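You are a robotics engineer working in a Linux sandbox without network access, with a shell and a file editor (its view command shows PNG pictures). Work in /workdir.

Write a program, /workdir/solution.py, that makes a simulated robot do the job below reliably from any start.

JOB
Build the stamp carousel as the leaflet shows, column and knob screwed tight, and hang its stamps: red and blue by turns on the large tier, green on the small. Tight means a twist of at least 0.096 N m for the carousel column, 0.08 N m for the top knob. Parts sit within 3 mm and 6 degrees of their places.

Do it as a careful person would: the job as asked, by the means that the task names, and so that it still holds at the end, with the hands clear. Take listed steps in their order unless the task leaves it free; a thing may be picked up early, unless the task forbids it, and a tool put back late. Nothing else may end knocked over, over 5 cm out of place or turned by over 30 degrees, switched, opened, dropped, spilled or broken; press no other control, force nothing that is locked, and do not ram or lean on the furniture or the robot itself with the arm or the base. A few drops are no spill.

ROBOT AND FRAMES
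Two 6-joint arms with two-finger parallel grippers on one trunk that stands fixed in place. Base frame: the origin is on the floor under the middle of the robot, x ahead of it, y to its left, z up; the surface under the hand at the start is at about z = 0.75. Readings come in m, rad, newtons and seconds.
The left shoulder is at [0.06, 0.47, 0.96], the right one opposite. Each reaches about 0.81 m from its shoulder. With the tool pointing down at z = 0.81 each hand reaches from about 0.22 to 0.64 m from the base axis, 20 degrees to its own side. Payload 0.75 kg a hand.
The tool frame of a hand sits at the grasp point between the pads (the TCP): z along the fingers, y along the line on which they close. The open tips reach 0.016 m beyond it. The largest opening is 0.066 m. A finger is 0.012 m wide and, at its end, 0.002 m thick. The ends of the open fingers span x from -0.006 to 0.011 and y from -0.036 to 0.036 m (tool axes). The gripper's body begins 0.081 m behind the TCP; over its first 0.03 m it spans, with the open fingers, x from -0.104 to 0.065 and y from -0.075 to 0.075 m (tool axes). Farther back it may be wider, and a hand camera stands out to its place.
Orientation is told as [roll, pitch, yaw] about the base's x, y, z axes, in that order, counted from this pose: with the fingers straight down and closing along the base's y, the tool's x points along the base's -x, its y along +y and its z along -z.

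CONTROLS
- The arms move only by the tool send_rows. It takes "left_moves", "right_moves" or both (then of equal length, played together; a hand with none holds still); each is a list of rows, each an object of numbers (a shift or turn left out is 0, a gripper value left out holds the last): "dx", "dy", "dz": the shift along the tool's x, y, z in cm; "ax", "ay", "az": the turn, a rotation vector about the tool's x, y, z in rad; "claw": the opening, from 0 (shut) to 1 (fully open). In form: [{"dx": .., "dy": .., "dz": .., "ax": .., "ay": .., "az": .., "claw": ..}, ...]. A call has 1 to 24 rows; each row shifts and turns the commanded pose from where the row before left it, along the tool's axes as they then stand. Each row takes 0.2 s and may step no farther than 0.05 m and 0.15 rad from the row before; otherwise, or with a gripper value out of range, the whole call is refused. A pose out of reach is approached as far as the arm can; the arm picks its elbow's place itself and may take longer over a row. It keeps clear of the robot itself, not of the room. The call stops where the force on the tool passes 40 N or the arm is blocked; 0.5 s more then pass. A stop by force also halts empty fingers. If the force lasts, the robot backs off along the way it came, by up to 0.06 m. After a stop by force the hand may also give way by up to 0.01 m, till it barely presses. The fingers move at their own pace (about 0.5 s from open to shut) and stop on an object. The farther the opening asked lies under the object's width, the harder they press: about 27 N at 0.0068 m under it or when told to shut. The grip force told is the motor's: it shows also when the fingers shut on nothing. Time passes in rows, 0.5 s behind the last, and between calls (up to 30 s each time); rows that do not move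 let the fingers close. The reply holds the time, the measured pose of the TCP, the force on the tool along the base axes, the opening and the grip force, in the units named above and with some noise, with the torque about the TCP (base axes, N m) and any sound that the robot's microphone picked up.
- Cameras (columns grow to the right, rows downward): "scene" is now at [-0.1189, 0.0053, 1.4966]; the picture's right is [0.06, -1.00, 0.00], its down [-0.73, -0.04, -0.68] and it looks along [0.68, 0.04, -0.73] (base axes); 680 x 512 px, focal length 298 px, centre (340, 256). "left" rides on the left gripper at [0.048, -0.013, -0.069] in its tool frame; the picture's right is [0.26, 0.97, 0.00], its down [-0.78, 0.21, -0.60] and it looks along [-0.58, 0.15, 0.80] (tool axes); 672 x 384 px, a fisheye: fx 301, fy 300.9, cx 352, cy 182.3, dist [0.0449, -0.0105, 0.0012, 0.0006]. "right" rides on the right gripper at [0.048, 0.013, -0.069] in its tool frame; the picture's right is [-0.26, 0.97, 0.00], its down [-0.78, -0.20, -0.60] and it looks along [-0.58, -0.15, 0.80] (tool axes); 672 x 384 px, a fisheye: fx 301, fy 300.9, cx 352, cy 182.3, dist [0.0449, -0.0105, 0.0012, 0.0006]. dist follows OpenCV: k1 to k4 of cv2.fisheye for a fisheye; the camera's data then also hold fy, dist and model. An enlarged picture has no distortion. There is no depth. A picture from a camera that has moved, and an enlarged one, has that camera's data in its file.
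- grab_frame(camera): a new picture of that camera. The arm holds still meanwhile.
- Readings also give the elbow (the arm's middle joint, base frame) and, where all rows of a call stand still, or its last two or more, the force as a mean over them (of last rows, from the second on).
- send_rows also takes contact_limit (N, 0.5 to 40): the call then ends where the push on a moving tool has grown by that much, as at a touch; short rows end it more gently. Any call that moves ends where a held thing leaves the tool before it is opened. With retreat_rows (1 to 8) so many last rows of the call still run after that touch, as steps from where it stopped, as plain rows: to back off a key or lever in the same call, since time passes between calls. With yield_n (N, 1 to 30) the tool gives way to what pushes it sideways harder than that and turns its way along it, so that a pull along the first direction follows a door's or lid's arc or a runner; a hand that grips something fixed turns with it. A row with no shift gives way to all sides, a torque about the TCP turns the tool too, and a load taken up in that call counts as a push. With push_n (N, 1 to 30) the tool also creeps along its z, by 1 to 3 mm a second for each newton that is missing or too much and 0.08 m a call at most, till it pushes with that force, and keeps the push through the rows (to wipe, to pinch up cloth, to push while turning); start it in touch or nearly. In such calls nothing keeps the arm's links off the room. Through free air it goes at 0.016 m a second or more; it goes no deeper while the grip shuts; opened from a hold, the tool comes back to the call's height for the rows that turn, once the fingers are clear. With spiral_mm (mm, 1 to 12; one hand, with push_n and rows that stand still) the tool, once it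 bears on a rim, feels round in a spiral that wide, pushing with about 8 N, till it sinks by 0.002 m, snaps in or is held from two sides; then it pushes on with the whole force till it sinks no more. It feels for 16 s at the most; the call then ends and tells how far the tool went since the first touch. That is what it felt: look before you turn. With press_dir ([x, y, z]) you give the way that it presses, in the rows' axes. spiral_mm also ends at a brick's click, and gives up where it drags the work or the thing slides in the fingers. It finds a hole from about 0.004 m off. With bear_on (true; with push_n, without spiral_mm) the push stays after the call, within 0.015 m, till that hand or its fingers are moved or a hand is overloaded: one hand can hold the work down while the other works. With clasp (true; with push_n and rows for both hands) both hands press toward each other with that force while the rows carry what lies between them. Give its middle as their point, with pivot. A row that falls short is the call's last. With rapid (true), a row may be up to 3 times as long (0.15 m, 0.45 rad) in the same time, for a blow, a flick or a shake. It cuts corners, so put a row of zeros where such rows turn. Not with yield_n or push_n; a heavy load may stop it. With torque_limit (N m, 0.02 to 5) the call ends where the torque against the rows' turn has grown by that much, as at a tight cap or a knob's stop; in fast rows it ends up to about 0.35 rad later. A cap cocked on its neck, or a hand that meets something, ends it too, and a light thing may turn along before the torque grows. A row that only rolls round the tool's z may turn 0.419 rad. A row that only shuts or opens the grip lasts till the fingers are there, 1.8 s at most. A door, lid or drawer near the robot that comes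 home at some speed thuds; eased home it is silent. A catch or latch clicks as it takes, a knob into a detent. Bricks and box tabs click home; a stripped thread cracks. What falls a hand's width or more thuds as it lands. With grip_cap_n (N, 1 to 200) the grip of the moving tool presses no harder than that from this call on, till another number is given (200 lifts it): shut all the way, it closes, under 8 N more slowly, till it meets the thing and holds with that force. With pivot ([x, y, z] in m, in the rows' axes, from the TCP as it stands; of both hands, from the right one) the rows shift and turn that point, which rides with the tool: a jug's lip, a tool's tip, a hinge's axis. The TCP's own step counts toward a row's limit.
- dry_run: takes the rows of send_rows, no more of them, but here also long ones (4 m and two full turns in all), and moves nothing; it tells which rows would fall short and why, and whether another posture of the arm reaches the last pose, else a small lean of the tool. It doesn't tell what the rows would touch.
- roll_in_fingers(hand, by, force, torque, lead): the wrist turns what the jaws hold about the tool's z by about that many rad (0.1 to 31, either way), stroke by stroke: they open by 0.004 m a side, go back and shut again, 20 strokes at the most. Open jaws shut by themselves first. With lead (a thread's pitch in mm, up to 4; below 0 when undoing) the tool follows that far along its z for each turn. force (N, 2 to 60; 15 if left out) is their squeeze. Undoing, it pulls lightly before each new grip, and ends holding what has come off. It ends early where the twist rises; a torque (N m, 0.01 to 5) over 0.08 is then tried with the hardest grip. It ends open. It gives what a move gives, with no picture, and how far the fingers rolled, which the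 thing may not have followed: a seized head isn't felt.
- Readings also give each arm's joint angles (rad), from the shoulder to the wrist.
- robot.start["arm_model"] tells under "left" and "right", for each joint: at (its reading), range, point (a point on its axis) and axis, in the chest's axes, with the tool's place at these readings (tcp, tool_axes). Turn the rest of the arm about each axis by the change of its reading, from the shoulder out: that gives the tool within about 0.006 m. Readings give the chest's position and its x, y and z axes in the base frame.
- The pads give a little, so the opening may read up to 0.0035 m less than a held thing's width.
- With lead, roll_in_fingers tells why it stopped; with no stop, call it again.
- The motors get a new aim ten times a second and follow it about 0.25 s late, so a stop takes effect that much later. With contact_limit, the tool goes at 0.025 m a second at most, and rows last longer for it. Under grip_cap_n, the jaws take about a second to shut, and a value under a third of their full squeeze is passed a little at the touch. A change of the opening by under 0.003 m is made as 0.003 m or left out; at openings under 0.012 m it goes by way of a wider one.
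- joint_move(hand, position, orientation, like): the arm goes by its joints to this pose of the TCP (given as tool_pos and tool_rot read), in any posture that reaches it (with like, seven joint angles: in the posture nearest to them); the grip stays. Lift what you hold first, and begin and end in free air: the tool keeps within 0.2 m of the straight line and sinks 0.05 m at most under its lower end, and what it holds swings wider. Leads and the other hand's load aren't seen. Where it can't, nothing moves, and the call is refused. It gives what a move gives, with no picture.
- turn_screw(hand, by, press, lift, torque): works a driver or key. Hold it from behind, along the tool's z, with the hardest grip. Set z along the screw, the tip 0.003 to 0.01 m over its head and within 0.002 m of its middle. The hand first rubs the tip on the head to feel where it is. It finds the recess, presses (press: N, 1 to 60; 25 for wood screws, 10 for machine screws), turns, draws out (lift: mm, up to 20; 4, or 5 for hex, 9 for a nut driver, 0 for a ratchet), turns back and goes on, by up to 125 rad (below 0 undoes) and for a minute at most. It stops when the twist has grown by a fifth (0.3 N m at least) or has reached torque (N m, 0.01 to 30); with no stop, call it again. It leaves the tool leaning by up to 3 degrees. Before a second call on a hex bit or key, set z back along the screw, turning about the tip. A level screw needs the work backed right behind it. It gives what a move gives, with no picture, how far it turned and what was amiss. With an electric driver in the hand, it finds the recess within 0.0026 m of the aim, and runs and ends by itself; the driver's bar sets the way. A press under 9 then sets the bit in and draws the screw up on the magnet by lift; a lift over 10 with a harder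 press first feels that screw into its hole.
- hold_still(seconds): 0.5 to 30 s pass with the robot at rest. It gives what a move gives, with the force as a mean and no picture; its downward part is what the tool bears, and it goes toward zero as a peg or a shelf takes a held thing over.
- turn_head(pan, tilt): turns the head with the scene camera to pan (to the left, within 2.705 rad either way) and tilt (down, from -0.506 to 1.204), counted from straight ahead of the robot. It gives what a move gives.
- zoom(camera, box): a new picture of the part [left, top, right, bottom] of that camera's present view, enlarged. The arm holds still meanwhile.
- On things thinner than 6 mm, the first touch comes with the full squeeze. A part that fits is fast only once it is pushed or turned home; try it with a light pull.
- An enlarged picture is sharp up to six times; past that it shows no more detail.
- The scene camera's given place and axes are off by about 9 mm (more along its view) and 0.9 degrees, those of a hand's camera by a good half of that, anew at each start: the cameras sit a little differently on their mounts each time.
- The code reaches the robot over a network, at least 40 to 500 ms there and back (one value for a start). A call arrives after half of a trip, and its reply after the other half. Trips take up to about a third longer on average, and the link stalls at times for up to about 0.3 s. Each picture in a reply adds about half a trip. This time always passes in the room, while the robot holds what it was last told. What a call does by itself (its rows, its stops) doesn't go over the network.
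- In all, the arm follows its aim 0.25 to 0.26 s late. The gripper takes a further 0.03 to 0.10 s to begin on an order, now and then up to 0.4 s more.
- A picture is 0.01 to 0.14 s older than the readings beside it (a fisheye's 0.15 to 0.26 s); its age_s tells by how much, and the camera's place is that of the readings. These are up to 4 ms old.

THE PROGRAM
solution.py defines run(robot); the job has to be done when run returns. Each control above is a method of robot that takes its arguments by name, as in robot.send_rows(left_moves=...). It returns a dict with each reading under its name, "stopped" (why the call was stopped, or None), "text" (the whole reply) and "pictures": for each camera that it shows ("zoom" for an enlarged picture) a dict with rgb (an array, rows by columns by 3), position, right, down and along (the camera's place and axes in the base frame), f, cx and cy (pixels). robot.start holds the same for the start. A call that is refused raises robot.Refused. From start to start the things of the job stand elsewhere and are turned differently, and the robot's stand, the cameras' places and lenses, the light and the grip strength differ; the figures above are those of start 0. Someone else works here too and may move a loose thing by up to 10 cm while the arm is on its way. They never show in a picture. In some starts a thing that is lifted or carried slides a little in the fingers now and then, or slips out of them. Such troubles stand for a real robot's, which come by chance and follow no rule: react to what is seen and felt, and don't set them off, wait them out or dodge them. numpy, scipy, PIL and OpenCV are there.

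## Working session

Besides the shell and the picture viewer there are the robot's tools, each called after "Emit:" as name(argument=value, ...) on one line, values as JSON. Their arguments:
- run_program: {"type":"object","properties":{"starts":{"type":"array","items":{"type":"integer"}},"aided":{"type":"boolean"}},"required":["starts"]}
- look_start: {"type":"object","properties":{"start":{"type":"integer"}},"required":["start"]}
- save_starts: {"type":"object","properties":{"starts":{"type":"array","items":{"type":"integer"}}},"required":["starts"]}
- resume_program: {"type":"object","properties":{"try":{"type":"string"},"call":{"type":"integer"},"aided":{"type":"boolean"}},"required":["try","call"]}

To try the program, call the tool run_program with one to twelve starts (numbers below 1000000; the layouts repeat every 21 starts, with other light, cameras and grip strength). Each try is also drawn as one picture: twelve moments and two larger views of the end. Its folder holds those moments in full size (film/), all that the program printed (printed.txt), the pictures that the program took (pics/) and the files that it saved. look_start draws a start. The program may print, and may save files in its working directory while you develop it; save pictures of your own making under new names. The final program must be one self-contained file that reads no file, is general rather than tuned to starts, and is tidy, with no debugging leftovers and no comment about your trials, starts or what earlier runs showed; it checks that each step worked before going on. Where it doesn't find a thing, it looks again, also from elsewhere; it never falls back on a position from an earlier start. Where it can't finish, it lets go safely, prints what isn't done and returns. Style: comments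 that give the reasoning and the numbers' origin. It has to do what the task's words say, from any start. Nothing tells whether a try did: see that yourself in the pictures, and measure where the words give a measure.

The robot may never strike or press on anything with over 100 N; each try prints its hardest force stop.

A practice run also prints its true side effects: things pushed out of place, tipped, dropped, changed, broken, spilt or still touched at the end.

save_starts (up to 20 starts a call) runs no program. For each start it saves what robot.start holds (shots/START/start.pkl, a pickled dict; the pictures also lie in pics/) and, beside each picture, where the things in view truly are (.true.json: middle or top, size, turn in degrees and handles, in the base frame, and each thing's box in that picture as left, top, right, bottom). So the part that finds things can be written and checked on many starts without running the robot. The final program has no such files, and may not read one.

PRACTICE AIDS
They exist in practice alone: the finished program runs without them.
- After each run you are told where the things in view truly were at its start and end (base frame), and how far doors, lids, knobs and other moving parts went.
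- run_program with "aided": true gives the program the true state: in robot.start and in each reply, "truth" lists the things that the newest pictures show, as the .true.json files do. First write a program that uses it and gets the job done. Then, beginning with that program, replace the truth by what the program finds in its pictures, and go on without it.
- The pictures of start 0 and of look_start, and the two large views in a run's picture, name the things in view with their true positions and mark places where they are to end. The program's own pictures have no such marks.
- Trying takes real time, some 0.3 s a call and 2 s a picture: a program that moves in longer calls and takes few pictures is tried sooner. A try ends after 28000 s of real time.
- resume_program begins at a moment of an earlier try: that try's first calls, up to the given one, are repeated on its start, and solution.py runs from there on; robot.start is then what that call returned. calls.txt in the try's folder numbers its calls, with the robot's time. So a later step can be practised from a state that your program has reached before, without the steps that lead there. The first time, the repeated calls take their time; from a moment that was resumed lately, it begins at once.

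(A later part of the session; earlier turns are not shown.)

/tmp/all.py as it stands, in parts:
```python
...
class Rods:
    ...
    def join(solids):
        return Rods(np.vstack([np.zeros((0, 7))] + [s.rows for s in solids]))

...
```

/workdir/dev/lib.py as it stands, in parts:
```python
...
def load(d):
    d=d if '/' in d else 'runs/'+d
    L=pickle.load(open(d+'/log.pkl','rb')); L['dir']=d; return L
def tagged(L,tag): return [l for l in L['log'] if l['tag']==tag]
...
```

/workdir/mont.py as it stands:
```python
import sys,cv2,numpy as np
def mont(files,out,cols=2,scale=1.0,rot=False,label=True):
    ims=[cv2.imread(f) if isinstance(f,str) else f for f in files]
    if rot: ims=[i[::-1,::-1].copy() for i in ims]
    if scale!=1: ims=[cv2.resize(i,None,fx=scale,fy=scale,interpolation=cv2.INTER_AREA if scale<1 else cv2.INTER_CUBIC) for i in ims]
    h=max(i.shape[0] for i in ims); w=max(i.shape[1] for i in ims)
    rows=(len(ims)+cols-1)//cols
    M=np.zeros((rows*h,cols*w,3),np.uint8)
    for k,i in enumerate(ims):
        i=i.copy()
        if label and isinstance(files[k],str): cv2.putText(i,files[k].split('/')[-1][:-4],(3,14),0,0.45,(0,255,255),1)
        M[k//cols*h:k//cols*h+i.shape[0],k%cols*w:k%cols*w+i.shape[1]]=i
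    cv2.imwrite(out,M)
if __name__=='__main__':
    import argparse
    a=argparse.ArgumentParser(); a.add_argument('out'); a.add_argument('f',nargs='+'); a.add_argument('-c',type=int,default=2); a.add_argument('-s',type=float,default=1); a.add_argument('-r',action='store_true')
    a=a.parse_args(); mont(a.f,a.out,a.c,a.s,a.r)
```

Emit:
run_program(starts=[30,33,25,35,24,27,22,8,11,15,17,18])

```text
start 30: the program ran to its end; ended at 2676 s after 1154 calls; force stops 0; side effects: none; picture: runs/020_start30/film.png
truly, at the start (base frame, m): brass bush middle [0.337, 0.168, 0.767], turned -90.0 degrees; brass bush middle [0.39, 0.165, 0.767], turned -90.0 degrees; spacer sleeve middle [0.579, 0.436, 0.775], turned 154.0 degrees; large tier middle [0.401, 0.3, 0.771], turned -68.0 degrees; small tier middle [0.511, 0.188, 0.77], turned -45.0 degrees; red round stamp middle [0.409, -0.15, 0.795], turned -90.0 degrees; blue round stamp middle [0.343, -0.092, 0.795], turned -90.0 degrees; red round stamp middle [0.458, -0.208, 0.795], turned -101.0 degrees; blue round stamp middle [0.44, -0.274, 0.795], turned 84.0 degrees; red round stamp middle [0.379, -0.349, 0.762], turned -178.0 degrees; blue round stamp middle [0.513, -0.15, 0.795], turned -53.0 degrees; red round stamp middle [0.329, -0.146, 0.795], turned 46.0 degrees; blue round stamp middle [0.409, -0.208, 0.795], turned -90.0 degrees; green round stamp middle [0.469, -0.066, 0.795], turned -90.0 degrees; green round stamp middle [0.374, -0.256, 0.795], turned 172.0 degrees; green round stamp middle [0.523, -0.326, 0.783], turned -146.0 degrees
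truly, at the end (base frame, m): brass bush middle [0.433, 0.049, 0.923], turned 112.0 degrees; large tier middle [0.434, 0.049, 0.841], turned -85.0 degrees; small tier middle [0.433, 0.049, 0.909], turned 96.0 degrees; red round stamp middle [0.364, 0.044, 0.821], turned -58.0 degrees; blue round stamp middle [0.48, 0.104, 0.821], turned 154.0 degrees; red round stamp middle [0.441, -0.02, 0.821], turned 39.0 degrees; blue round stamp middle [0.388, -0.004, 0.821], turned 178.0 degrees; red round stamp middle [0.503, 0.054, 0.821], turned 80.0 degrees; blue round stamp middle [0.486, 0.003, 0.821], turned 65.0 degrees; red round stamp middle [0.427, 0.119, 0.821], turned 81.0 degrees; blue round stamp middle [0.379, 0.094, 0.821], turned -100.0 degrees; green round stamp middle [0.478, 0.054, 0.89], turned 155.0 degrees; green round stamp middle [0.439, 0.006, 0.89], turned -50.0 degrees; green round stamp middle [0.39, 0.045, 0.89], turned -100.0 degrees; green round stamp middle [0.428, 0.094, 0.89], turned -29.0 degrees; carousel column middle [0.433, 0.049, 0.862], turned -80.0 degrees
Mishap: the knob isn't where it was.
Mishap: neither hand gets at the column's hexagon.
Mishap: the column isn't on its seat.
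The carousel is built and hung.

start 33: the program ran to its end; ended at 2432 s after 872 calls; force stops 0; side effects: none; picture: runs/020_start33/film.png
truly, at the start (base frame, m): brass bush middle [0.433, 0.115, 0.767], turned 84.0 degrees; brass bush middle [0.29, 0.215, 0.767], turned -90.0 degrees; spacer sleeve middle [0.494, 0.453, 0.775], turned 11.0 degrees; large tier middle [0.301, 0.35, 0.771], turned -68.0 degrees; small tier middle [0.411, 0.238, 0.77], turned -45.0 degrees; red round stamp middle [0.309, -0.1, 0.795], turned -90.0 degrees; blue round stamp middle [0.243, -0.042, 0.795], turned -90.0 degrees; red round stamp middle [0.36, -0.168, 0.795], turned -23.0 degrees; blue round stamp middle [0.345, -0.295, 0.762], turned 179.0 degrees; red round stamp middle [0.219, -0.236, 0.795], turned -77.0 degrees; blue round stamp middle [0.375, -0.1, 0.795], turned -90.0 degrees; red round stamp middle [0.261, -0.114, 0.795], turned 176.0 degrees; blue round stamp middle [0.311, -0.145, 0.795], turned 106.0 degrees; green round stamp middle [0.375, -0.042, 0.795], turned -90.0 degrees; green round stamp middle [0.254, -0.189, 0.795], turned -17.0 degrees; green round stamp middle [0.412, -0.21, 0.795], turned -12.0 degrees
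truly, at the end (base frame, m): brass bush middle [0.325, 0.103, 0.923], turned -44.0 degrees; spacer sleeve middle [0.325, 0.102, 0.876], turned 70.0 degrees; large tier middle [0.325, 0.103, 0.841], turned 72.0 degrees; small tier middle [0.325, 0.103, 0.909], turned -61.0 degrees; red round stamp middle [0.261, 0.069, 0.821], turned -154.0 degrees; blue round stamp middle [0.257, 0.125, 0.821], turned -123.0 degrees; red round stamp middle [0.387, 0.134, 0.821], turned -139.0 degrees; blue round stamp middle [0.304, 0.037, 0.821], turned -68.0 degrees; red round stamp middle [0.293, 0.167, 0.821], turned 69.0 degrees; blue round stamp middle [0.348, 0.169, 0.821], turned 177.0 degrees; red round stamp middle [0.358, 0.041, 0.821], turned -48.0 degrees; blue round stamp middle [0.391, 0.08, 0.821], turned -109.0 degrees; green round stamp middle [0.304, 0.141, 0.89], turned -178.0 degrees; green round stamp middle [0.287, 0.082, 0.89], turned 12.0 degrees; green round stamp middle [0.347, 0.065, 0.89], turned 161.0 degrees; green round stamp middle [0.364, 0.124, 0.89], turned 24.0 degrees
Mishap: the sleeve can't be got at.
The carousel is built and hung.

start 25: the program ran to its end; ended at 2070 s after 875 calls; force stops 0; side effects: none; picture: runs/020_start25/film.png
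truly, at the start (base frame, m): brass bush middle [0.261, 0.168, 0.767], turned 93.0 degrees; brass bush middle [0.34, 0.265, 0.767], turned -90.0 degrees; spacer sleeve middle [0.526, 0.547, 0.775], turned 4.0 degrees; large tier middle [0.351, 0.4, 0.771], turned -68.0 degrees; small tier middle [0.461, 0.288, 0.77], turned -45.0 degrees; red round stamp middle [0.359, -0.05, 0.795], turned -90.0 degrees; blue round stamp middle [0.261, 0.028, 0.795], turned -40.0 degrees; red round stamp middle [0.457, -0.114, 0.795], turned 88.0 degrees; blue round stamp middle [0.336, -0.252, 0.783], turned -62.0 degrees; red round stamp middle [0.27, -0.247, 0.762], turned 3.0 degrees; blue round stamp middle [0.425, -0.05, 0.795], turned -90.0 degrees; red round stamp middle [0.305, -0.059, 0.795], turned 0.0 degrees; blue round stamp middle [0.359, -0.108, 0.795], turned -90.0 degrees; green round stamp middle [0.425, 0.008, 0.795], turned -90.0 degrees; green round stamp middle [0.293, -0.108, 0.795], turned -90.0 degrees; green round stamp middle [0.403, -0.155, 0.795], turned 10.0 degrees
truly, at the end (base frame, m): brass bush middle [0.377, 0.154, 0.923], turned -166.0 degrees; spacer sleeve middle [0.377, 0.153, 0.876], turned -105.0 degrees; large tier middle [0.377, 0.153, 0.841], turned -165.0 degrees; small tier middle [0.377, 0.154, 0.909], turned -74.0 degrees; red round stamp middle [0.397, 0.084, 0.821], turned -104.0 degrees; blue round stamp middle [0.317, 0.189, 0.821], turned 155.0 degrees; red round stamp middle [0.308, 0.134, 0.821], turned 18.0 degrees; blue round stamp middle [0.342, 0.091, 0.821], turned -106.0 degrees; red round stamp middle [0.359, 0.222, 0.821], turned -63.0 degrees; blue round stamp middle [0.413, 0.214, 0.821], turned 90.0 degrees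; red round stamp middle [0.446, 0.173, 0.821], turned -164.0 degrees; blue round stamp middle [0.439, 0.118, 0.821], turned -46.0 degrees; green round stamp middle [0.333, 0.14, 0.89], turned -119.0 degrees; green round stamp middle [0.419, 0.165, 0.89], turned 177.0 degrees; green round stamp middle [0.388, 0.11, 0.89], turned -15.0 degrees; green round stamp middle [0.364, 0.195, 0.89], turned 158.0 degrees
Mishap: the column isn't on its seat.
The carousel is built and hung.

start 35: the program ran to its end; ended at 2167 s after 890 calls; force stops 0; side effects: none; picture: runs/020_start35/film.png
truly, at the start (base frame, m): brass bush middle [0.546, 0.18, 0.767], turned 51.0 degrees; brass bush middle [0.39, 0.315, 0.767], turned -90.0 degrees; spacer sleeve middle [0.577, 0.558, 0.775], turned 76.0 degrees; large tier middle [0.401, 0.45, 0.771], turned -68.0 degrees; small tier middle [0.511, 0.338, 0.77], turned -45.0 degrees; red round stamp middle [0.409, 0.0, 0.795], turned -90.0 degrees; blue round stamp middle [0.311, 0.057, 0.795], turned 115.0 degrees; red round stamp middle [0.464, -0.068, 0.795], turned 56.0 degrees; blue round stamp middle [0.409, -0.116, 0.795], turned -90.0 degrees; red round stamp middle [0.31, -0.127, 0.795], turned 164.0 degrees; blue round stamp middle [0.52, -0.001, 0.795], turned -37.0 degrees; red round stamp middle [0.343, 0.0, 0.795], turned -90.0 degrees; blue round stamp middle [0.409, -0.058, 0.795], turned -90.0 degrees; green round stamp middle [0.475, 0.058, 0.795], turned -90.0 degrees; green round stamp middle [0.357, -0.066, 0.795], turned 127.0 degrees; green round stamp middle [0.428, -0.179, 0.783], turned -90.0 degrees
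truly, at the end (base frame, m): brass bush middle [0.419, 0.201, 0.923], turned -5.0 degrees; spacer sleeve middle [0.419, 0.201, 0.876], turned -108.0 degrees; large tier middle [0.419, 0.201, 0.841], turned -115.0 degrees; small tier middle [0.419, 0.201, 0.909], turned 111.0 degrees; red round stamp middle [0.484, 0.224, 0.821], turned 135.0 degrees; blue round stamp middle [0.449, 0.265, 0.821], turned -15.0 degrees; red round stamp middle [0.353, 0.178, 0.821], turned -36.0 degrees; blue round stamp middle [0.389, 0.137, 0.821], turned -11.0 degrees; red round stamp middle [0.394, 0.267, 0.821], turned 110.0 degrees; blue round stamp middle [0.481, 0.17, 0.821], turned 81.0 degrees; red round stamp middle [0.443, 0.134, 0.821], turned 2.0 degrees; blue round stamp middle [0.355, 0.231, 0.821], turned -116.0 degrees; green round stamp middle [0.461, 0.218, 0.89], turned 94.0 degrees; green round stamp middle [0.434, 0.16, 0.89], turned -31.0 degrees; green round stamp middle [0.379, 0.184, 0.89], turned -30.0 degrees; green round stamp middle [0.404, 0.242, 0.89], turned -117.0 degrees
The carousel is built and hung.

start 24: the program ran to its end; ended at 1988 s after 855 calls; force stops 0; side effects: none; picture: runs/020_start24/film.png
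truly, at the start (base frame, m): brass bush middle [0.272, 0.18, 0.767], turned 123.0 degrees; brass bush middle [0.34, 0.265, 0.767], turned -90.0 degrees; spacer sleeve middle [0.494, 0.524, 0.757], turned 2.0 degrees; large tier middle [0.351, 0.4, 0.771], turned -68.0 degrees; small tier middle [0.461, 0.288, 0.77], turned -45.0 degrees; red round stamp middle [0.333, -0.051, 0.795], turned 150.0 degrees; blue round stamp middle [0.269, 0.017, 0.795], turned 38.0 degrees; red round stamp middle [0.425, -0.108, 0.795], turned -90.0 degrees; blue round stamp middle [0.395, -0.213, 0.783], turned 68.0 degrees; red round stamp middle [0.28, -0.245, 0.783], turned 176.0 degrees; blue round stamp middle [0.469, -0.086, 0.795], turned -177.0 degrees; red round stamp middle [0.282, -0.051, 0.795], turned -12.0 degrees; blue round stamp middle [0.337, -0.108, 0.795], turned -59.0 degrees; green round stamp middle [0.411, -0.026, 0.795], turned -56.0 degrees; green round stamp middle [0.258, -0.153, 0.795], turned 100.0 degrees; green round stamp middle [0.468, -0.189, 0.795], turned -85.0 degrees
truly, at the end (base frame, m): brass bush middle [0.376, 0.154, 0.923], turned -81.0 degrees; spacer sleeve middle [0.375, 0.154, 0.876], turned -163.0 degrees; large tier middle [0.376, 0.154, 0.841], turned -116.0 degrees; small tier middle [0.376, 0.154, 0.909], turned 111.0 degrees; red round stamp middle [0.31, 0.131, 0.821], turned 156.0 degrees; blue round stamp middle [0.313, 0.185, 0.821], turned -124.0 degrees; red round stamp middle [0.4, 0.088, 0.821], turned 20.0 degrees; blue round stamp middle [0.345, 0.09, 0.821], turned -168.0 degrees; red round stamp middle [0.353, 0.22, 0.821], turned -48.0 degrees; blue round stamp middle [0.407, 0.217, 0.821], turned 82.0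 degrees; red round stamp middle [0.441, 0.178, 0.821], turned 77.0 degrees; blue round stamp middle [0.438, 0.124, 0.821], turned 124.0 degrees; green round stamp middle [0.36, 0.195, 0.89], turned 172.0 degrees; green round stamp middle [0.335, 0.137, 0.89], turned -4.0 degrees; green round stamp middle [0.392, 0.111, 0.891], turned 56.0 degrees; green round stamp middle [0.417, 0.169, 0.891], turned 129.0 degrees
The carousel is built and hung.

start 27: the program ran to its end; ended at 2439 s after 912 calls; force stops 0; side effects: none; picture: runs/020_start27/film.png
truly, at the start (base frame, m): brass bush middle [0.44, -0.049, 0.767], turned -16.0 degrees; brass bush middle [0.39, 0.215, 0.767], turned -90.0 degrees; spacer sleeve middle [0.568, 0.467, 0.775], turned 29.0 degrees; large tier middle [0.401, 0.35, 0.771], turned -68.0 degrees; small tier middle [0.511, 0.238, 0.77], turned -45.0 degrees; red round stamp middle [0.409, -0.1, 0.795], turned -90.0 degrees; blue round stamp middle [0.343, -0.042, 0.795], turned -90.0 degrees; red round stamp middle [0.475, -0.158, 0.795], turned -90.0 degrees; blue round stamp middle [0.413, -0.287, 0.783], turned -163.0 degrees; red round stamp middle [0.369, -0.314, 0.783], turned 165.0 degrees; blue round stamp middle [0.475, -0.1, 0.795], turned -90.0 degrees; red round stamp middle [0.365, -0.111, 0.795], turned -108.0 degrees; blue round stamp middle [0.388, -0.19, 0.795], turned -2.0 degrees; green round stamp middle [0.495, -0.06, 0.795], turned 3.0 degrees; green round stamp middle [0.333, -0.165, 0.795], turned -3.0 degrees; green round stamp middle [0.465, -0.307, 0.762], turned -174.0 degrees
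truly, at the end (base frame, m): brass bush middle [0.441, 0.099, 0.923], turned 135.0 degrees; spacer sleeve middle [0.441, 0.099, 0.876], turned 86.0 degrees; large tier middle [0.441, 0.099, 0.841], turned -77.0 degrees; small tier middle [0.441, 0.099, 0.909], turned -167.0 degrees; red round stamp middle [0.51, 0.115, 0.821], turned -1.0 degrees; blue round stamp middle [0.501, 0.063, 0.821], turned 121.0 degrees; red round stamp middle [0.458, 0.031, 0.821], turned -67.0 degrees; blue round stamp middle [0.404, 0.04, 0.821], turned 135.0 degrees; red round stamp middle [0.426, 0.169, 0.821], turned -36.0 degrees; blue round stamp middle [0.383, 0.137, 0.821], turned 130.0 degrees; red round stamp middle [0.373, 0.084, 0.821], turned -4.0 degrees; blue round stamp middle [0.478, 0.16, 0.821], turned 130.0 degrees; green round stamp middle [0.431, 0.141, 0.89], turned 175.0 degrees; green round stamp middle [0.45, 0.056, 0.89], turned -35.0 degrees; green round stamp middle [0.399, 0.09, 0.89], turned -122.0 degrees; green round stamp middle [0.487, 0.109, 0.89], turned -73.0 degrees
Mishap: the right arm was stopped on its way.
The carousel is built and hung.

start 22: the program ran to its end; ended at 2155 s after 956 calls; force stops 0; side effects: none; picture: runs/020_start22/film.png
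truly, at the start (base frame, m): brass bush middle [0.337, 0.168, 0.767], turned -90.0 degrees; brass bush middle [0.39, 0.165, 0.767], turned -90.0 degrees; spacer sleeve middle [0.547, 0.418, 0.775], turned 84.0 degrees; large tier middle [0.401, 0.3, 0.771], turned -68.0 degrees; small tier middle [0.511, 0.188, 0.77], turned -45.0 degrees; red round stamp middle [0.409, -0.15, 0.795], turned -90.0 degrees; blue round stamp middle [0.351, -0.076, 0.795], turned -81.0 degrees; red round stamp middle [0.521, -0.197, 0.795], turned 49.0 degrees; blue round stamp middle [0.402, -0.308, 0.783], turned -98.0 degrees; red round stamp middle [0.333, -0.317, 0.783], turned -62.0 degrees; blue round stamp middle [0.452, -0.176, 0.795], turned 162.0 degrees; red round stamp middle [0.361, -0.149, 0.795], turned 147.0 degrees; blue round stamp middle [0.409, -0.208, 0.795], turned -90.0 degrees; green round stamp middle [0.492, -0.129, 0.795], turned -105.0 degrees; green round stamp middle [0.343, -0.208, 0.795], turned -90.0 degrees; green round stamp middle [0.502, -0.313, 0.783], turned -136.0 degrees
truly, at the end (base frame, m): brass bush middle [0.426, 0.05, 0.923], turned -7.0 degrees; spacer sleeve middle [0.426, 0.05, 0.876], turned 9.0 degrees; large tier middle [0.426, 0.05, 0.841], turned 102.0 degrees; small tier middle [0.426, 0.05, 0.909], turned 101.0 degrees; red round stamp middle [0.44, -0.019, 0.821], turned 15.0 degrees; blue round stamp middle [0.486, 0.013, 0.821], turned 97.0 degrees; red round stamp middle [0.358, 0.036, 0.821], turned 6.0 degrees; blue round stamp middle [0.389, -0.008, 0.821], turned -131.0 degrees; red round stamp middle [0.412, 0.119, 0.821], turned 83.0 degrees; blue round stamp middle [0.465, 0.108, 0.821], turned -65.0 degrees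; red round stamp middle [0.494, 0.065, 0.821], turned -157.0 degrees; blue round stamp middle [0.369, 0.089, 0.821], turned 130.0 degrees; green round stamp middle [0.47, 0.059, 0.89], turned 63.0 degrees; green round stamp middle [0.384, 0.043, 0.89], turned -172.0 degrees; green round stamp middle [0.436, 0.008, 0.89], turned -95.0 degrees; green round stamp middle [0.418, 0.093, 0.89], turned 179.0 degrees
The carousel is built and hung.

start 8: the program ran to its end; ended at 2887 s after 1207 calls; force stops 0; side effects: none; picture: runs/020_start8/film.png
truly, at the start (base frame, m): brass bush middle [0.337, 0.168, 0.767], turned -90.0 degrees; brass bush middle [0.39, 0.165, 0.767], turned -90.0 degrees; spacer sleeve middle [0.567, 0.299, 0.787], turned -61.0 degrees; large tier middle [0.401, 0.3, 0.771], turned -68.0 degrees; small tier middle [0.511, 0.188, 0.77], turned -45.0 degrees; red round stamp middle [0.409, -0.15, 0.795], turned -90.0 degrees; blue round stamp middle [0.318, -0.076, 0.795], turned 143.0 degrees; red round stamp middle [0.521, -0.223, 0.795], turned -167.0 degrees; blue round stamp middle [0.43, -0.288, 0.795], turned -39.0 degrees; red round stamp middle [0.359, -0.315, 0.783], turned -77.0 degrees; blue round stamp middle [0.495, -0.16, 0.795], turned 112.0 degrees; red round stamp middle [0.343, -0.15, 0.795], turned -90.0 degrees; blue round stamp middle [0.407, -0.232, 0.795], turned -122.0 degrees; green round stamp middle [0.474, -0.073, 0.795], turned -89.0 degrees; green round stamp middle [0.334, -0.241, 0.795], turned 116.0 degrees; green round stamp middle [0.493, -0.289, 0.795], turned 159.0 degrees
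truly, at the end (base frame, m): brass bush middle [0.43, 0.052, 0.923], turned -40.0 degrees; spacer sleeve middle [0.43, 0.051, 0.876], turned -83.0 degrees; large tier middle [0.43, 0.052, 0.841], turned -80.0 degrees; small tier middle [0.43, 0.052, 0.909], turned 69.0 degrees; red round stamp middle [0.441, -0.02, 0.821], turned -129.0 degrees; blue round stamp middle [0.471, 0.108, 0.821], turned 9.0 degrees; red round stamp middle [0.359, 0.039, 0.821], turned -138.0 degrees; blue round stamp middle [0.387, -0.007, 0.821], turned 61.0 degrees; red round stamp middle [0.498, 0.064, 0.821], turned -154.0 degrees; blue round stamp middle [0.486, 0.011, 0.821], turned -104.0 degrees; red round stamp middle [0.417, 0.123, 0.821], turned -156.0 degrees; blue round stamp middle [0.372, 0.094, 0.821], turned -127.0 degrees; green round stamp middle [0.447, 0.096, 0.89], turned 83.0 degrees; green round stamp middle [0.414, 0.011, 0.89], turned -148.0 degrees; green round stamp middle [0.44, -0.004, 0.839], turned 103.0 degrees; green round stamp middle [0.471, 0.037, 0.89], turned 126.0 degrees
Mishap: the green stamp doesn't hang in its fork.
Mishap: no green stamp is to be found.
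Mishap: no green stamp is to be found.
Mishap: no green stamp is to be found.
Mishap: no green stamp is to be found.
Mishap: no green stamp is to be found.
Mishap: no green stamp is to be found.
Mishap: no green stamp is to be found.
Not done: hang a green stamp.

start 11: the program ran to its end; ended at 2241 s after 916 calls; force stops 0; side effects: none; picture: runs/020_start11/film.png
truly, at the start (base frame, m): brass bush middle [0.323, 0.166, 0.767], turned -130.0 degrees; brass bush middle [0.39, 0.265, 0.767], turned -90.0 degrees; spacer sleeve middle [0.541, 0.527, 0.775], turned 63.0 degrees; large tier middle [0.401, 0.4, 0.771], turned -68.0 degrees; small tier middle [0.511, 0.288, 0.77], turned -45.0 degrees; red round stamp middle [0.409, -0.05, 0.795], turned -90.0 degrees; blue round stamp middle [0.343, 0.008, 0.795], turned -90.0 degrees; red round stamp middle [0.455, -0.076, 0.795], turned 177.0 degrees; blue round stamp middle [0.394, -0.209, 0.783], turned 128.0 degrees; red round stamp middle [0.364, -0.258, 0.783], turned 36.0 degrees; blue round stamp middle [0.512, -0.048, 0.795], turned 166.0 degrees; red round stamp middle [0.343, -0.05, 0.795], turned -90.0 degrees; blue round stamp middle [0.409, -0.108, 0.795], turned -90.0 degrees; green round stamp middle [0.475, 0.008, 0.795], turned -90.0 degrees; green round stamp middle [0.343, -0.108, 0.795], turned -90.0 degrees; green round stamp middle [0.503, -0.21, 0.783], turned 47.0 degrees
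truly, at the end (base frame, m): brass bush middle [0.433, 0.149, 0.923], turned -158.0 degrees; spacer sleeve middle [0.433, 0.149, 0.876], turned 50.0 degrees; large tier middle [0.433, 0.149, 0.841], turned -31.0 degrees; small tier middle [0.433, 0.149, 0.909], turned -76.0 degrees; red round stamp middle [0.45, 0.081, 0.821], turned -15.0 degrees; blue round stamp middle [0.468, 0.209, 0.821], turned 134.0 degrees; red round stamp middle [0.415, 0.216, 0.821], turned 111.0 degrees; blue round stamp middle [0.398, 0.089, 0.821], turned -142.0 degrees; red round stamp middle [0.501, 0.165, 0.821], turned -97.0 degrees; blue round stamp middle [0.494, 0.114, 0.821], turned -104.0 degrees; red round stamp middle [0.365, 0.133, 0.821], turned -70.0 degrees; blue round stamp middle [0.373, 0.184, 0.821], turned -105.0 degrees; green round stamp middle [0.422, 0.191, 0.89], turned -166.0 degrees; green round stamp middle [0.475, 0.158, 0.89], turned 140.0 degrees; green round stamp middle [0.443, 0.107, 0.89], turned 179.0 degrees; green round stamp middle [0.39, 0.138, 0.89], turned -121.0 degrees
The carousel is built and hung.

start 15: the program ran to its end; ended at 2057 s after 902 calls; force stops 0; side effects: none; picture: runs/020_start15/film.png
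truly, at the start (base frame, m): brass bush middle [0.307, 0.16, 0.767], turned -93.0 degrees; brass bush middle [0.39, 0.165, 0.767], turned -90.0 degrees; spacer sleeve middle [0.58, 0.406, 0.775], turned 175.0 degrees; large tier middle [0.401, 0.3, 0.771], turned -68.0 degrees; small tier middle [0.511, 0.188, 0.77], turned -45.0 degrees; red round stamp middle [0.393, -0.176, 0.795], turned -13.0 degrees; blue round stamp middle [0.343, -0.092, 0.795], turned -90.0 degrees; red round stamp middle [0.513, -0.201, 0.795], turned 98.0 degrees; blue round stamp middle [0.393, -0.271, 0.795], turned 125.0 degrees; red round stamp middle [0.333, -0.313, 0.783], turned 159.0 degrees; blue round stamp middle [0.475, -0.15, 0.795], turned -90.0 degrees; red round stamp middle [0.343, -0.15, 0.795], turned -90.0 degrees; blue round stamp middle [0.432, -0.223, 0.795], turned 84.0 degrees; green round stamp middle [0.486, -0.08, 0.795], turned -5.0 degrees; green round stamp middle [0.33, -0.193, 0.795], turned 74.0 degrees; green round stamp middle [0.486, -0.35, 0.783], turned -23.0 degrees
truly, at the end (base frame, m): brass bush middle [0.433, 0.049, 0.923], turned 10.0 degrees; spacer sleeve middle [0.432, 0.049, 0.876], turned 158.0 degrees; large tier middle [0.433, 0.049, 0.841], turned 102.0 degrees; small tier middle [0.433, 0.049, 0.909], turned 102.0 degrees; red round stamp middle [0.449, -0.019, 0.821], turned 117.0 degrees; blue round stamp middle [0.471, 0.108, 0.821], turned 147.0 degrees; red round stamp middle [0.364, 0.034, 0.821], turned 113.0 degrees; blue round stamp middle [0.395, -0.01, 0.821], turned -134.0 degrees; red round stamp middle [0.501, 0.063, 0.821], turned 64.0 degrees; blue round stamp middle [0.492, 0.012, 0.821], turned 60.0 degrees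; red round stamp middle [0.418, 0.118, 0.821], turned -144.0 degrees; blue round stamp middle [0.374, 0.086, 0.821], turned 82.0 degrees; green round stamp middle [0.424, 0.092, 0.89], turned -167.0 degrees; green round stamp middle [0.39, 0.041, 0.89], turned 117.0 degrees; green round stamp middle [0.443, 0.007, 0.89], turned 118.0 degrees; green round stamp middle [0.476, 0.059, 0.89], turned 171.0 degrees
Mishap: the sleeve doesn't go over the rod.
The carousel is built and hung.

start 17: the program ran to its end; ended at 2281 s after 884 calls; force stops 0; side effects: none; picture: runs/020_start17/film.png
truly, at the start (base frame, m): brass bush middle [0.32, 0.169, 0.767], turned -180.0 degrees; brass bush middle [0.39, 0.315, 0.767], turned -90.0 degrees; spacer sleeve middle [0.561, 0.462, 0.787], turned -15.0 degrees; large tier middle [0.401, 0.45, 0.771], turned -68.0 degrees; small tier middle [0.511, 0.338, 0.77], turned -45.0 degrees; red round stamp middle [0.409, 0.0, 0.795], turned -90.0 degrees; blue round stamp middle [0.325, 0.068, 0.795], turned -39.0 degrees; red round stamp middle [0.475, -0.058, 0.795], turned -90.0 degrees; blue round stamp middle [0.456, -0.181, 0.783], turned -20.0 degrees; red round stamp middle [0.333, -0.101, 0.795], turned -49.0 degrees; blue round stamp middle [0.475, 0.0, 0.795], turned -90.0 degrees; red round stamp middle [0.363, -0.012, 0.795], turned 58.0 degrees; blue round stamp middle [0.409, -0.058, 0.795], turned -90.0 degrees; green round stamp middle [0.507, 0.069, 0.795], turned 73.0 degrees; green round stamp middle [0.343, -0.058, 0.795], turned -90.0 degrees; green round stamp middle [0.475, -0.116, 0.795], turned -90.0 degrees
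truly, at the end (base frame, m): brass bush middle [0.434, 0.2, 0.923], turned -114.0 degrees; spacer sleeve middle [0.434, 0.2, 0.876], turned -134.0 degrees; large tier middle [0.434, 0.2, 0.841], turned -123.0 degrees; small tier middle [0.434, 0.2, 0.909], turned 101.0 degrees; red round stamp middle [0.448, 0.132, 0.821], turned -18.0 degrees; blue round stamp middle [0.373, 0.24, 0.821], turned -174.0 degrees; red round stamp middle [0.366, 0.186, 0.821], turned -71.0 degrees; blue round stamp middle [0.396, 0.142, 0.821], turned 71.0 degrees; red round stamp middle [0.502, 0.214, 0.821], turned 147.0 degrees; blue round stamp middle [0.473, 0.26, 0.821], turned -167.0 degrees; red round stamp middle [0.419, 0.27, 0.821], turned 10.0 degrees; blue round stamp middle [0.493, 0.163, 0.821], turned 135.0 degrees; green round stamp middle [0.427, 0.243, 0.89], turned -3.0 degrees; green round stamp middle [0.442, 0.156, 0.89], turned 99.0 degrees; green round stamp middle [0.392, 0.192, 0.89], turned -49.0 degrees; green round stamp middle [0.48, 0.209, 0.89], turned 73.0 degrees
The carousel is built and hung.

start 18: the program ran to its end; ended at 2337 s after 889 calls; force stops 0; side effects: none; picture: runs/020_start18/film.png
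truly, at the start (base frame, m): brass bush middle [0.237, 0.168, 0.767], turned -90.0 degrees; brass bush middle [0.29, 0.165, 0.767], turned -90.0 degrees; spacer sleeve middle [0.464, 0.305, 0.787], turned 148.0 degrees; large tier middle [0.301, 0.3, 0.771], turned -68.0 degrees; small tier middle [0.411, 0.188, 0.77], turned -45.0 degrees; red round stamp middle [0.309, -0.15, 0.795], turned -90.0 degrees; blue round stamp middle [0.259, -0.093, 0.795], turned -3.0 degrees; red round stamp middle [0.375, -0.208, 0.795], turned -90.0 degrees; blue round stamp middle [0.346, -0.36, 0.783], turned 103.0 degrees; red round stamp middle [0.285, -0.318, 0.783], turned 69.0 degrees; blue round stamp middle [0.393, -0.164, 0.795], turned 145.0 degrees; red round stamp middle [0.243, -0.15, 0.795], turned -90.0 degrees; blue round stamp middle [0.309, -0.208, 0.795], turned -90.0 degrees; green round stamp middle [0.375, -0.092, 0.795], turned -90.0 degrees; green round stamp middle [0.252, -0.242, 0.795], turned -101.0 degrees; green round stamp middle [0.404, -0.273, 0.795], turned -62.0 degrees
truly, at the end (base frame, m): brass bush middle [0.33, 0.056, 0.923], turned -172.0 degrees; spacer sleeve middle [0.329, 0.056, 0.876], turned 169.0 degrees; large tier middle [0.33, 0.056, 0.841], turned -156.0 degrees; small tier middle [0.33, 0.056, 0.909], turned 115.0 degrees; red round stamp middle [0.359, -0.006, 0.821], turned -116.0 degrees; blue round stamp middle [0.264, 0.082, 0.821], turned -26.0 degrees; red round stamp middle [0.266, 0.028, 0.821], turned 142.0 degrees; blue round stamp middle [0.306, -0.009, 0.821], turned 66.0 degrees; red round stamp middle [0.302, 0.12, 0.821], turned -165.0 degrees; blue round stamp middle [0.354, 0.122, 0.821], turned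 -84.0 degrees; red round stamp middle [0.393, 0.085, 0.821], turned -83.0 degrees; blue round stamp middle [0.395, 0.031, 0.821], turned -55.0 degrees; green round stamp middle [0.369, 0.075, 0.89], turned 47.0 degrees; green round stamp middle [0.29, 0.039, 0.89], turned 140.0 degrees; green round stamp middle [0.349, 0.017, 0.89], turned -49.0 degrees; green round stamp middle [0.311, 0.097, 0.89], turned 53.0 degrees
The carousel is built and hung.
```

```bash
cd /workdir
ls runs/020_start8 runs/020_start8/film | head -40; python3 - <<'E'
exec(open('/workdir/dev/lib.py').read())
for d in sorted(glob.glob('runs/020_*')):
    L=load(d); print(d[9:],f"real {L['log'][-1]['real']:.0f}")
    for l in tagged(L,'say'):
        if l['text'].startswith(('hex','TROUBLE','nudg','reloc','gone','missed')): print('   ',l['call'],' '.join(l['text'].split())[:190])
E
```

```text
runs/020_start8:
calls.txt
film
film.png
log.pkl
pics
printed.txt
solution.py

runs/020_start8/film:
00_0s.png
01_72s.png
02_163s.png
03_269s.png
04_415s.png
05_653s.png
06_1057s.png
07_1303s.png
08_1607s.png
09_1979s.png
10_2445s.png
11_2887s.png
start11 real 4323
    49 relocating green stamp to [-95. -90. 33.] tilt 1.0 with right lean 0.52 at 56 cost 1.1 later 1.3
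    68 relocating knob to [ 85. 210. 11.] tilt 1.0 with left lean 0.52 at 15 cost 3.3 later 2.0
    83 relocating bush to [-95. 130. 5.] tilt 1.0 with left lean 0.00 at 8 cost 1.1 later 1.2
    214 hex gap 21.5 idle [0.09 0.11 0.11 0.13 0.09] twists [0.1 0.07 0.12 0.14 0.18 0.17 0.21 0.17 0.15 0.35]
start15 real 4207
    53 relocating knob to [ 85. 210. 11.] tilt 1.0 with left lean 0.73 at 15 cost 3.5 later 2.6
    179 hex gap 21.4 idle [0.09 0.11 0.11 0.1 0.1 ] twists [0.19 0.15 0.19 0.22 0.19 0.23 0.27 0.18 0.48]
    260 TROUBLE Trouble("the sleeve doesn't go over the rod")['step', 'build', 'thread']
start17 real 4440
    50 relocating knob to [ 85. 210. 11.] tilt 1.0 with left lean -0.35 at 15 cost 1.8 later 1.9
    190 hex gap 21.3 idle [0.09 0.12 0.11 0.1 0.13] twists [0.12 0.1 0.12 0.19 0.15 0.19 0.2 0.24 0.21 0.44]
start18 real 4882
    71 relocating knob to [ 85. 210. 11.] tilt 1.0 with left lean 0.35 at 15 cost 1.8 later 1.9
    234 hex gap 21.2 idle [0.06 0.09 0.11 0.08 0.1 ] twists [0.11 0.15 0.17 0.16 0.16 0.21 0.17 0.21 0.37]
start22 real 4257
    55 relocating knob to [ 85. 210. 11.] tilt 1.0 with left lean 0.73 at 15 cost 3.4 later 2.6
    218 hex gap 21.5 idle [0.06 0.13 0.08 0.07 0.13] twists [0.17 0.06 0.15 0.21 0.19 0.21 0.23 0.41]
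start24 real 4105
    69 relocating bush to [ 85. 210. 5.] tilt 1.0 with left lean 0.00 at 8 cost 1.1 later 1.1
    192 hex gap 21.4 idle [0.08 0.09 0.03 0.1 0.08] twists [0.12 0.12 0.17 0.12 0.13 0.19 0.18 0.21 0.18 0.39]
start25 real 4100
    70 TROUBLE Trouble("the column isn't on its seat")['step', 'build', 'catch_thread', 'check_seat', 'lose']
    167 hex gap 21.6 idle [ 0.1 -0.01 0.11 -0. 0.11] twists [0.1 0.04 0.09 0.15 0.15 0.15 0.18 0.26 0.41]
start27 real 4590
    51 relocating knob to [-95. 130. 11.] tilt 1.0 with left lean 0.52 at 15 cost 2.4 later 2.0
    63 relocating bush to [ 85. 210. 5.] tilt 1.0 with left lean -0.35 at 8 cost 2.7 later 1.3
    197 hex gap 21.6 idle [0.11 0.09 0.1 0.12 0.1 ] twists [0.12 0.16 0.11 0.18 0.14 0.18 0.19 0.2 0.18 0.23 0.4 ]
    619 relocating green stamp to [ 105. -210. 33.] tilt 1.0 with right lean 0.35 at 56 cost 1.1 later 1.2
    865 TROUBLE Trouble('the right arm was stopped on its way')['step', 'hang', 'carry', 'travel', 'follow']
start30 real 5359
    80 relocating green stamp to [ 105. -250. 33.] tilt 1.0 with right lean 0.35 at 56 cost 1.1 later 1.2
    99 relocating knob to [ 85. 210. 11.] tilt 1.0 with left lean 0.73 at 15 cost 4.2 later 2.8
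    104 TROUBLE Trouble("the knob isn't where it was")['step', 'build', 'make_room', 'relocate', 'pick', 'find_resting', 'lose']
    112 relocating knob to [ 85. -310. 15.] tilt 0.0 with right lean 1.26 at 15 cost 4.7 later 4.6
    231 TROUBLE Trouble("neither hand gets at the column's hexagon")['step', 'build', 'tighten']
    317 TROUBLE Trouble("the column isn't on its seat")['step', 'build', 'turn_down', 'check_seat', 'lose']
    427 hex gap 21.5 idle [0.15 0.15 0.15 0.1 0.11] twists [0.1 0.06 0.11 0.12 0.15 0.09 0.09 0.3 ]
    938 relocating green stamp to [ 105. -310. 33.] tilt 1.0 with right lean 0.35 at 56 cost 1.2 later 1.2
start33 real 4914
    82 relocating bush to [ 85. 210. 5.] tilt 1.0 with left lean 0.00 at 8 cost 1.2 later 1.1
    210 hex gap 21.3 idle [0.12 0.12 0.1 0.09 0.14] twists [0.04 0.08 0.12 0.12 0.14 0.16 0.18 0.16 0.17 0.3 ]
    269 TROUBLE Trouble("the sleeve can't be got at")['step', 'build', 'thread', 'prepare', 'lose']
start35 real 4405
    52 relocating knob to [ 85. 210. 11.] tilt 1.0 with left lean 0.35 at 15 cost 1.5 later 1.9
    66 relocating bush to [-95. 130. 5.] tilt 1.0 with left lean -0.35 at 8 cost 1.7 later 1.3
    199 hex gap 21.5 idle [ 0.06 0.1 -0.03 0.06 0.12] twists [0.14 0.14 0.16 0.15 0.16 0.2 0.21 0.22 0.38]
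start8 real 5195
    50 relocating knob to [ 85. 210. 11.] tilt 1.0 with left lean 0.73 at 15 cost 3.6 later 2.7
    197 hex gap 21.4 idle [0.08 0.1 0.1 0.14 0.12] twists [0.14 0.16 0.12 0.12 0.13 0.16 0.21 0.15 0.17 0.37]
    910 TROUBLE Trouble("the green stamp doesn't hang in its fork")['step', 'hang', 'lose']
    977 TROUBLE Trouble('no green stamp is to be found')['step', 'hang', 'prepare']
    1016 TROUBLE Trouble('no green stamp is to be found')['step', 'hang', 'prepare']
    1054 TROUBLE Trouble('no green stamp is to be found')['step', 'hang', 'prepare']
    1092 TROUBLE Trouble('no green stamp is to be found')['step', 'hang', 'prepare']
    1130 TROUBLE Trouble('no green stamp is to be found')['step', 'hang', 'prepare']
    1168 TROUBLE Trouble('no green stamp is to be found')['step', 'hang', 'prepare']
    1206 TROUBLE Trouble('no green stamp is to be found')['step', 'hang', 'prepare']
```

```bash
cd /workdir && ls && ls runs/020_start8 | head -30 && wc -l src/*
```

```text
build.py
dev
mont.py
pics
runs
shots
show_truth.py
solution.py
src
start0
calls.txt
film
film.png
log.pkl
pics
printed.txt
solution.py
     9 src/p0_head.py
   187 src/p1_geometry.py
   191 src/p2_shapes.py
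   132 src/p3_kinematics.py
   249 src/p4_vision.py
   109 src/p5_parts.py
   185 src/p6_arm.py
   306 src/p7_bench.py
   407 src/p8_handling.py
   318 src/p9_job.py
   224 src/p9b_stamps.py
   242 src/p9c_job.py
    66 src/z_dev.py
  2625 total
```

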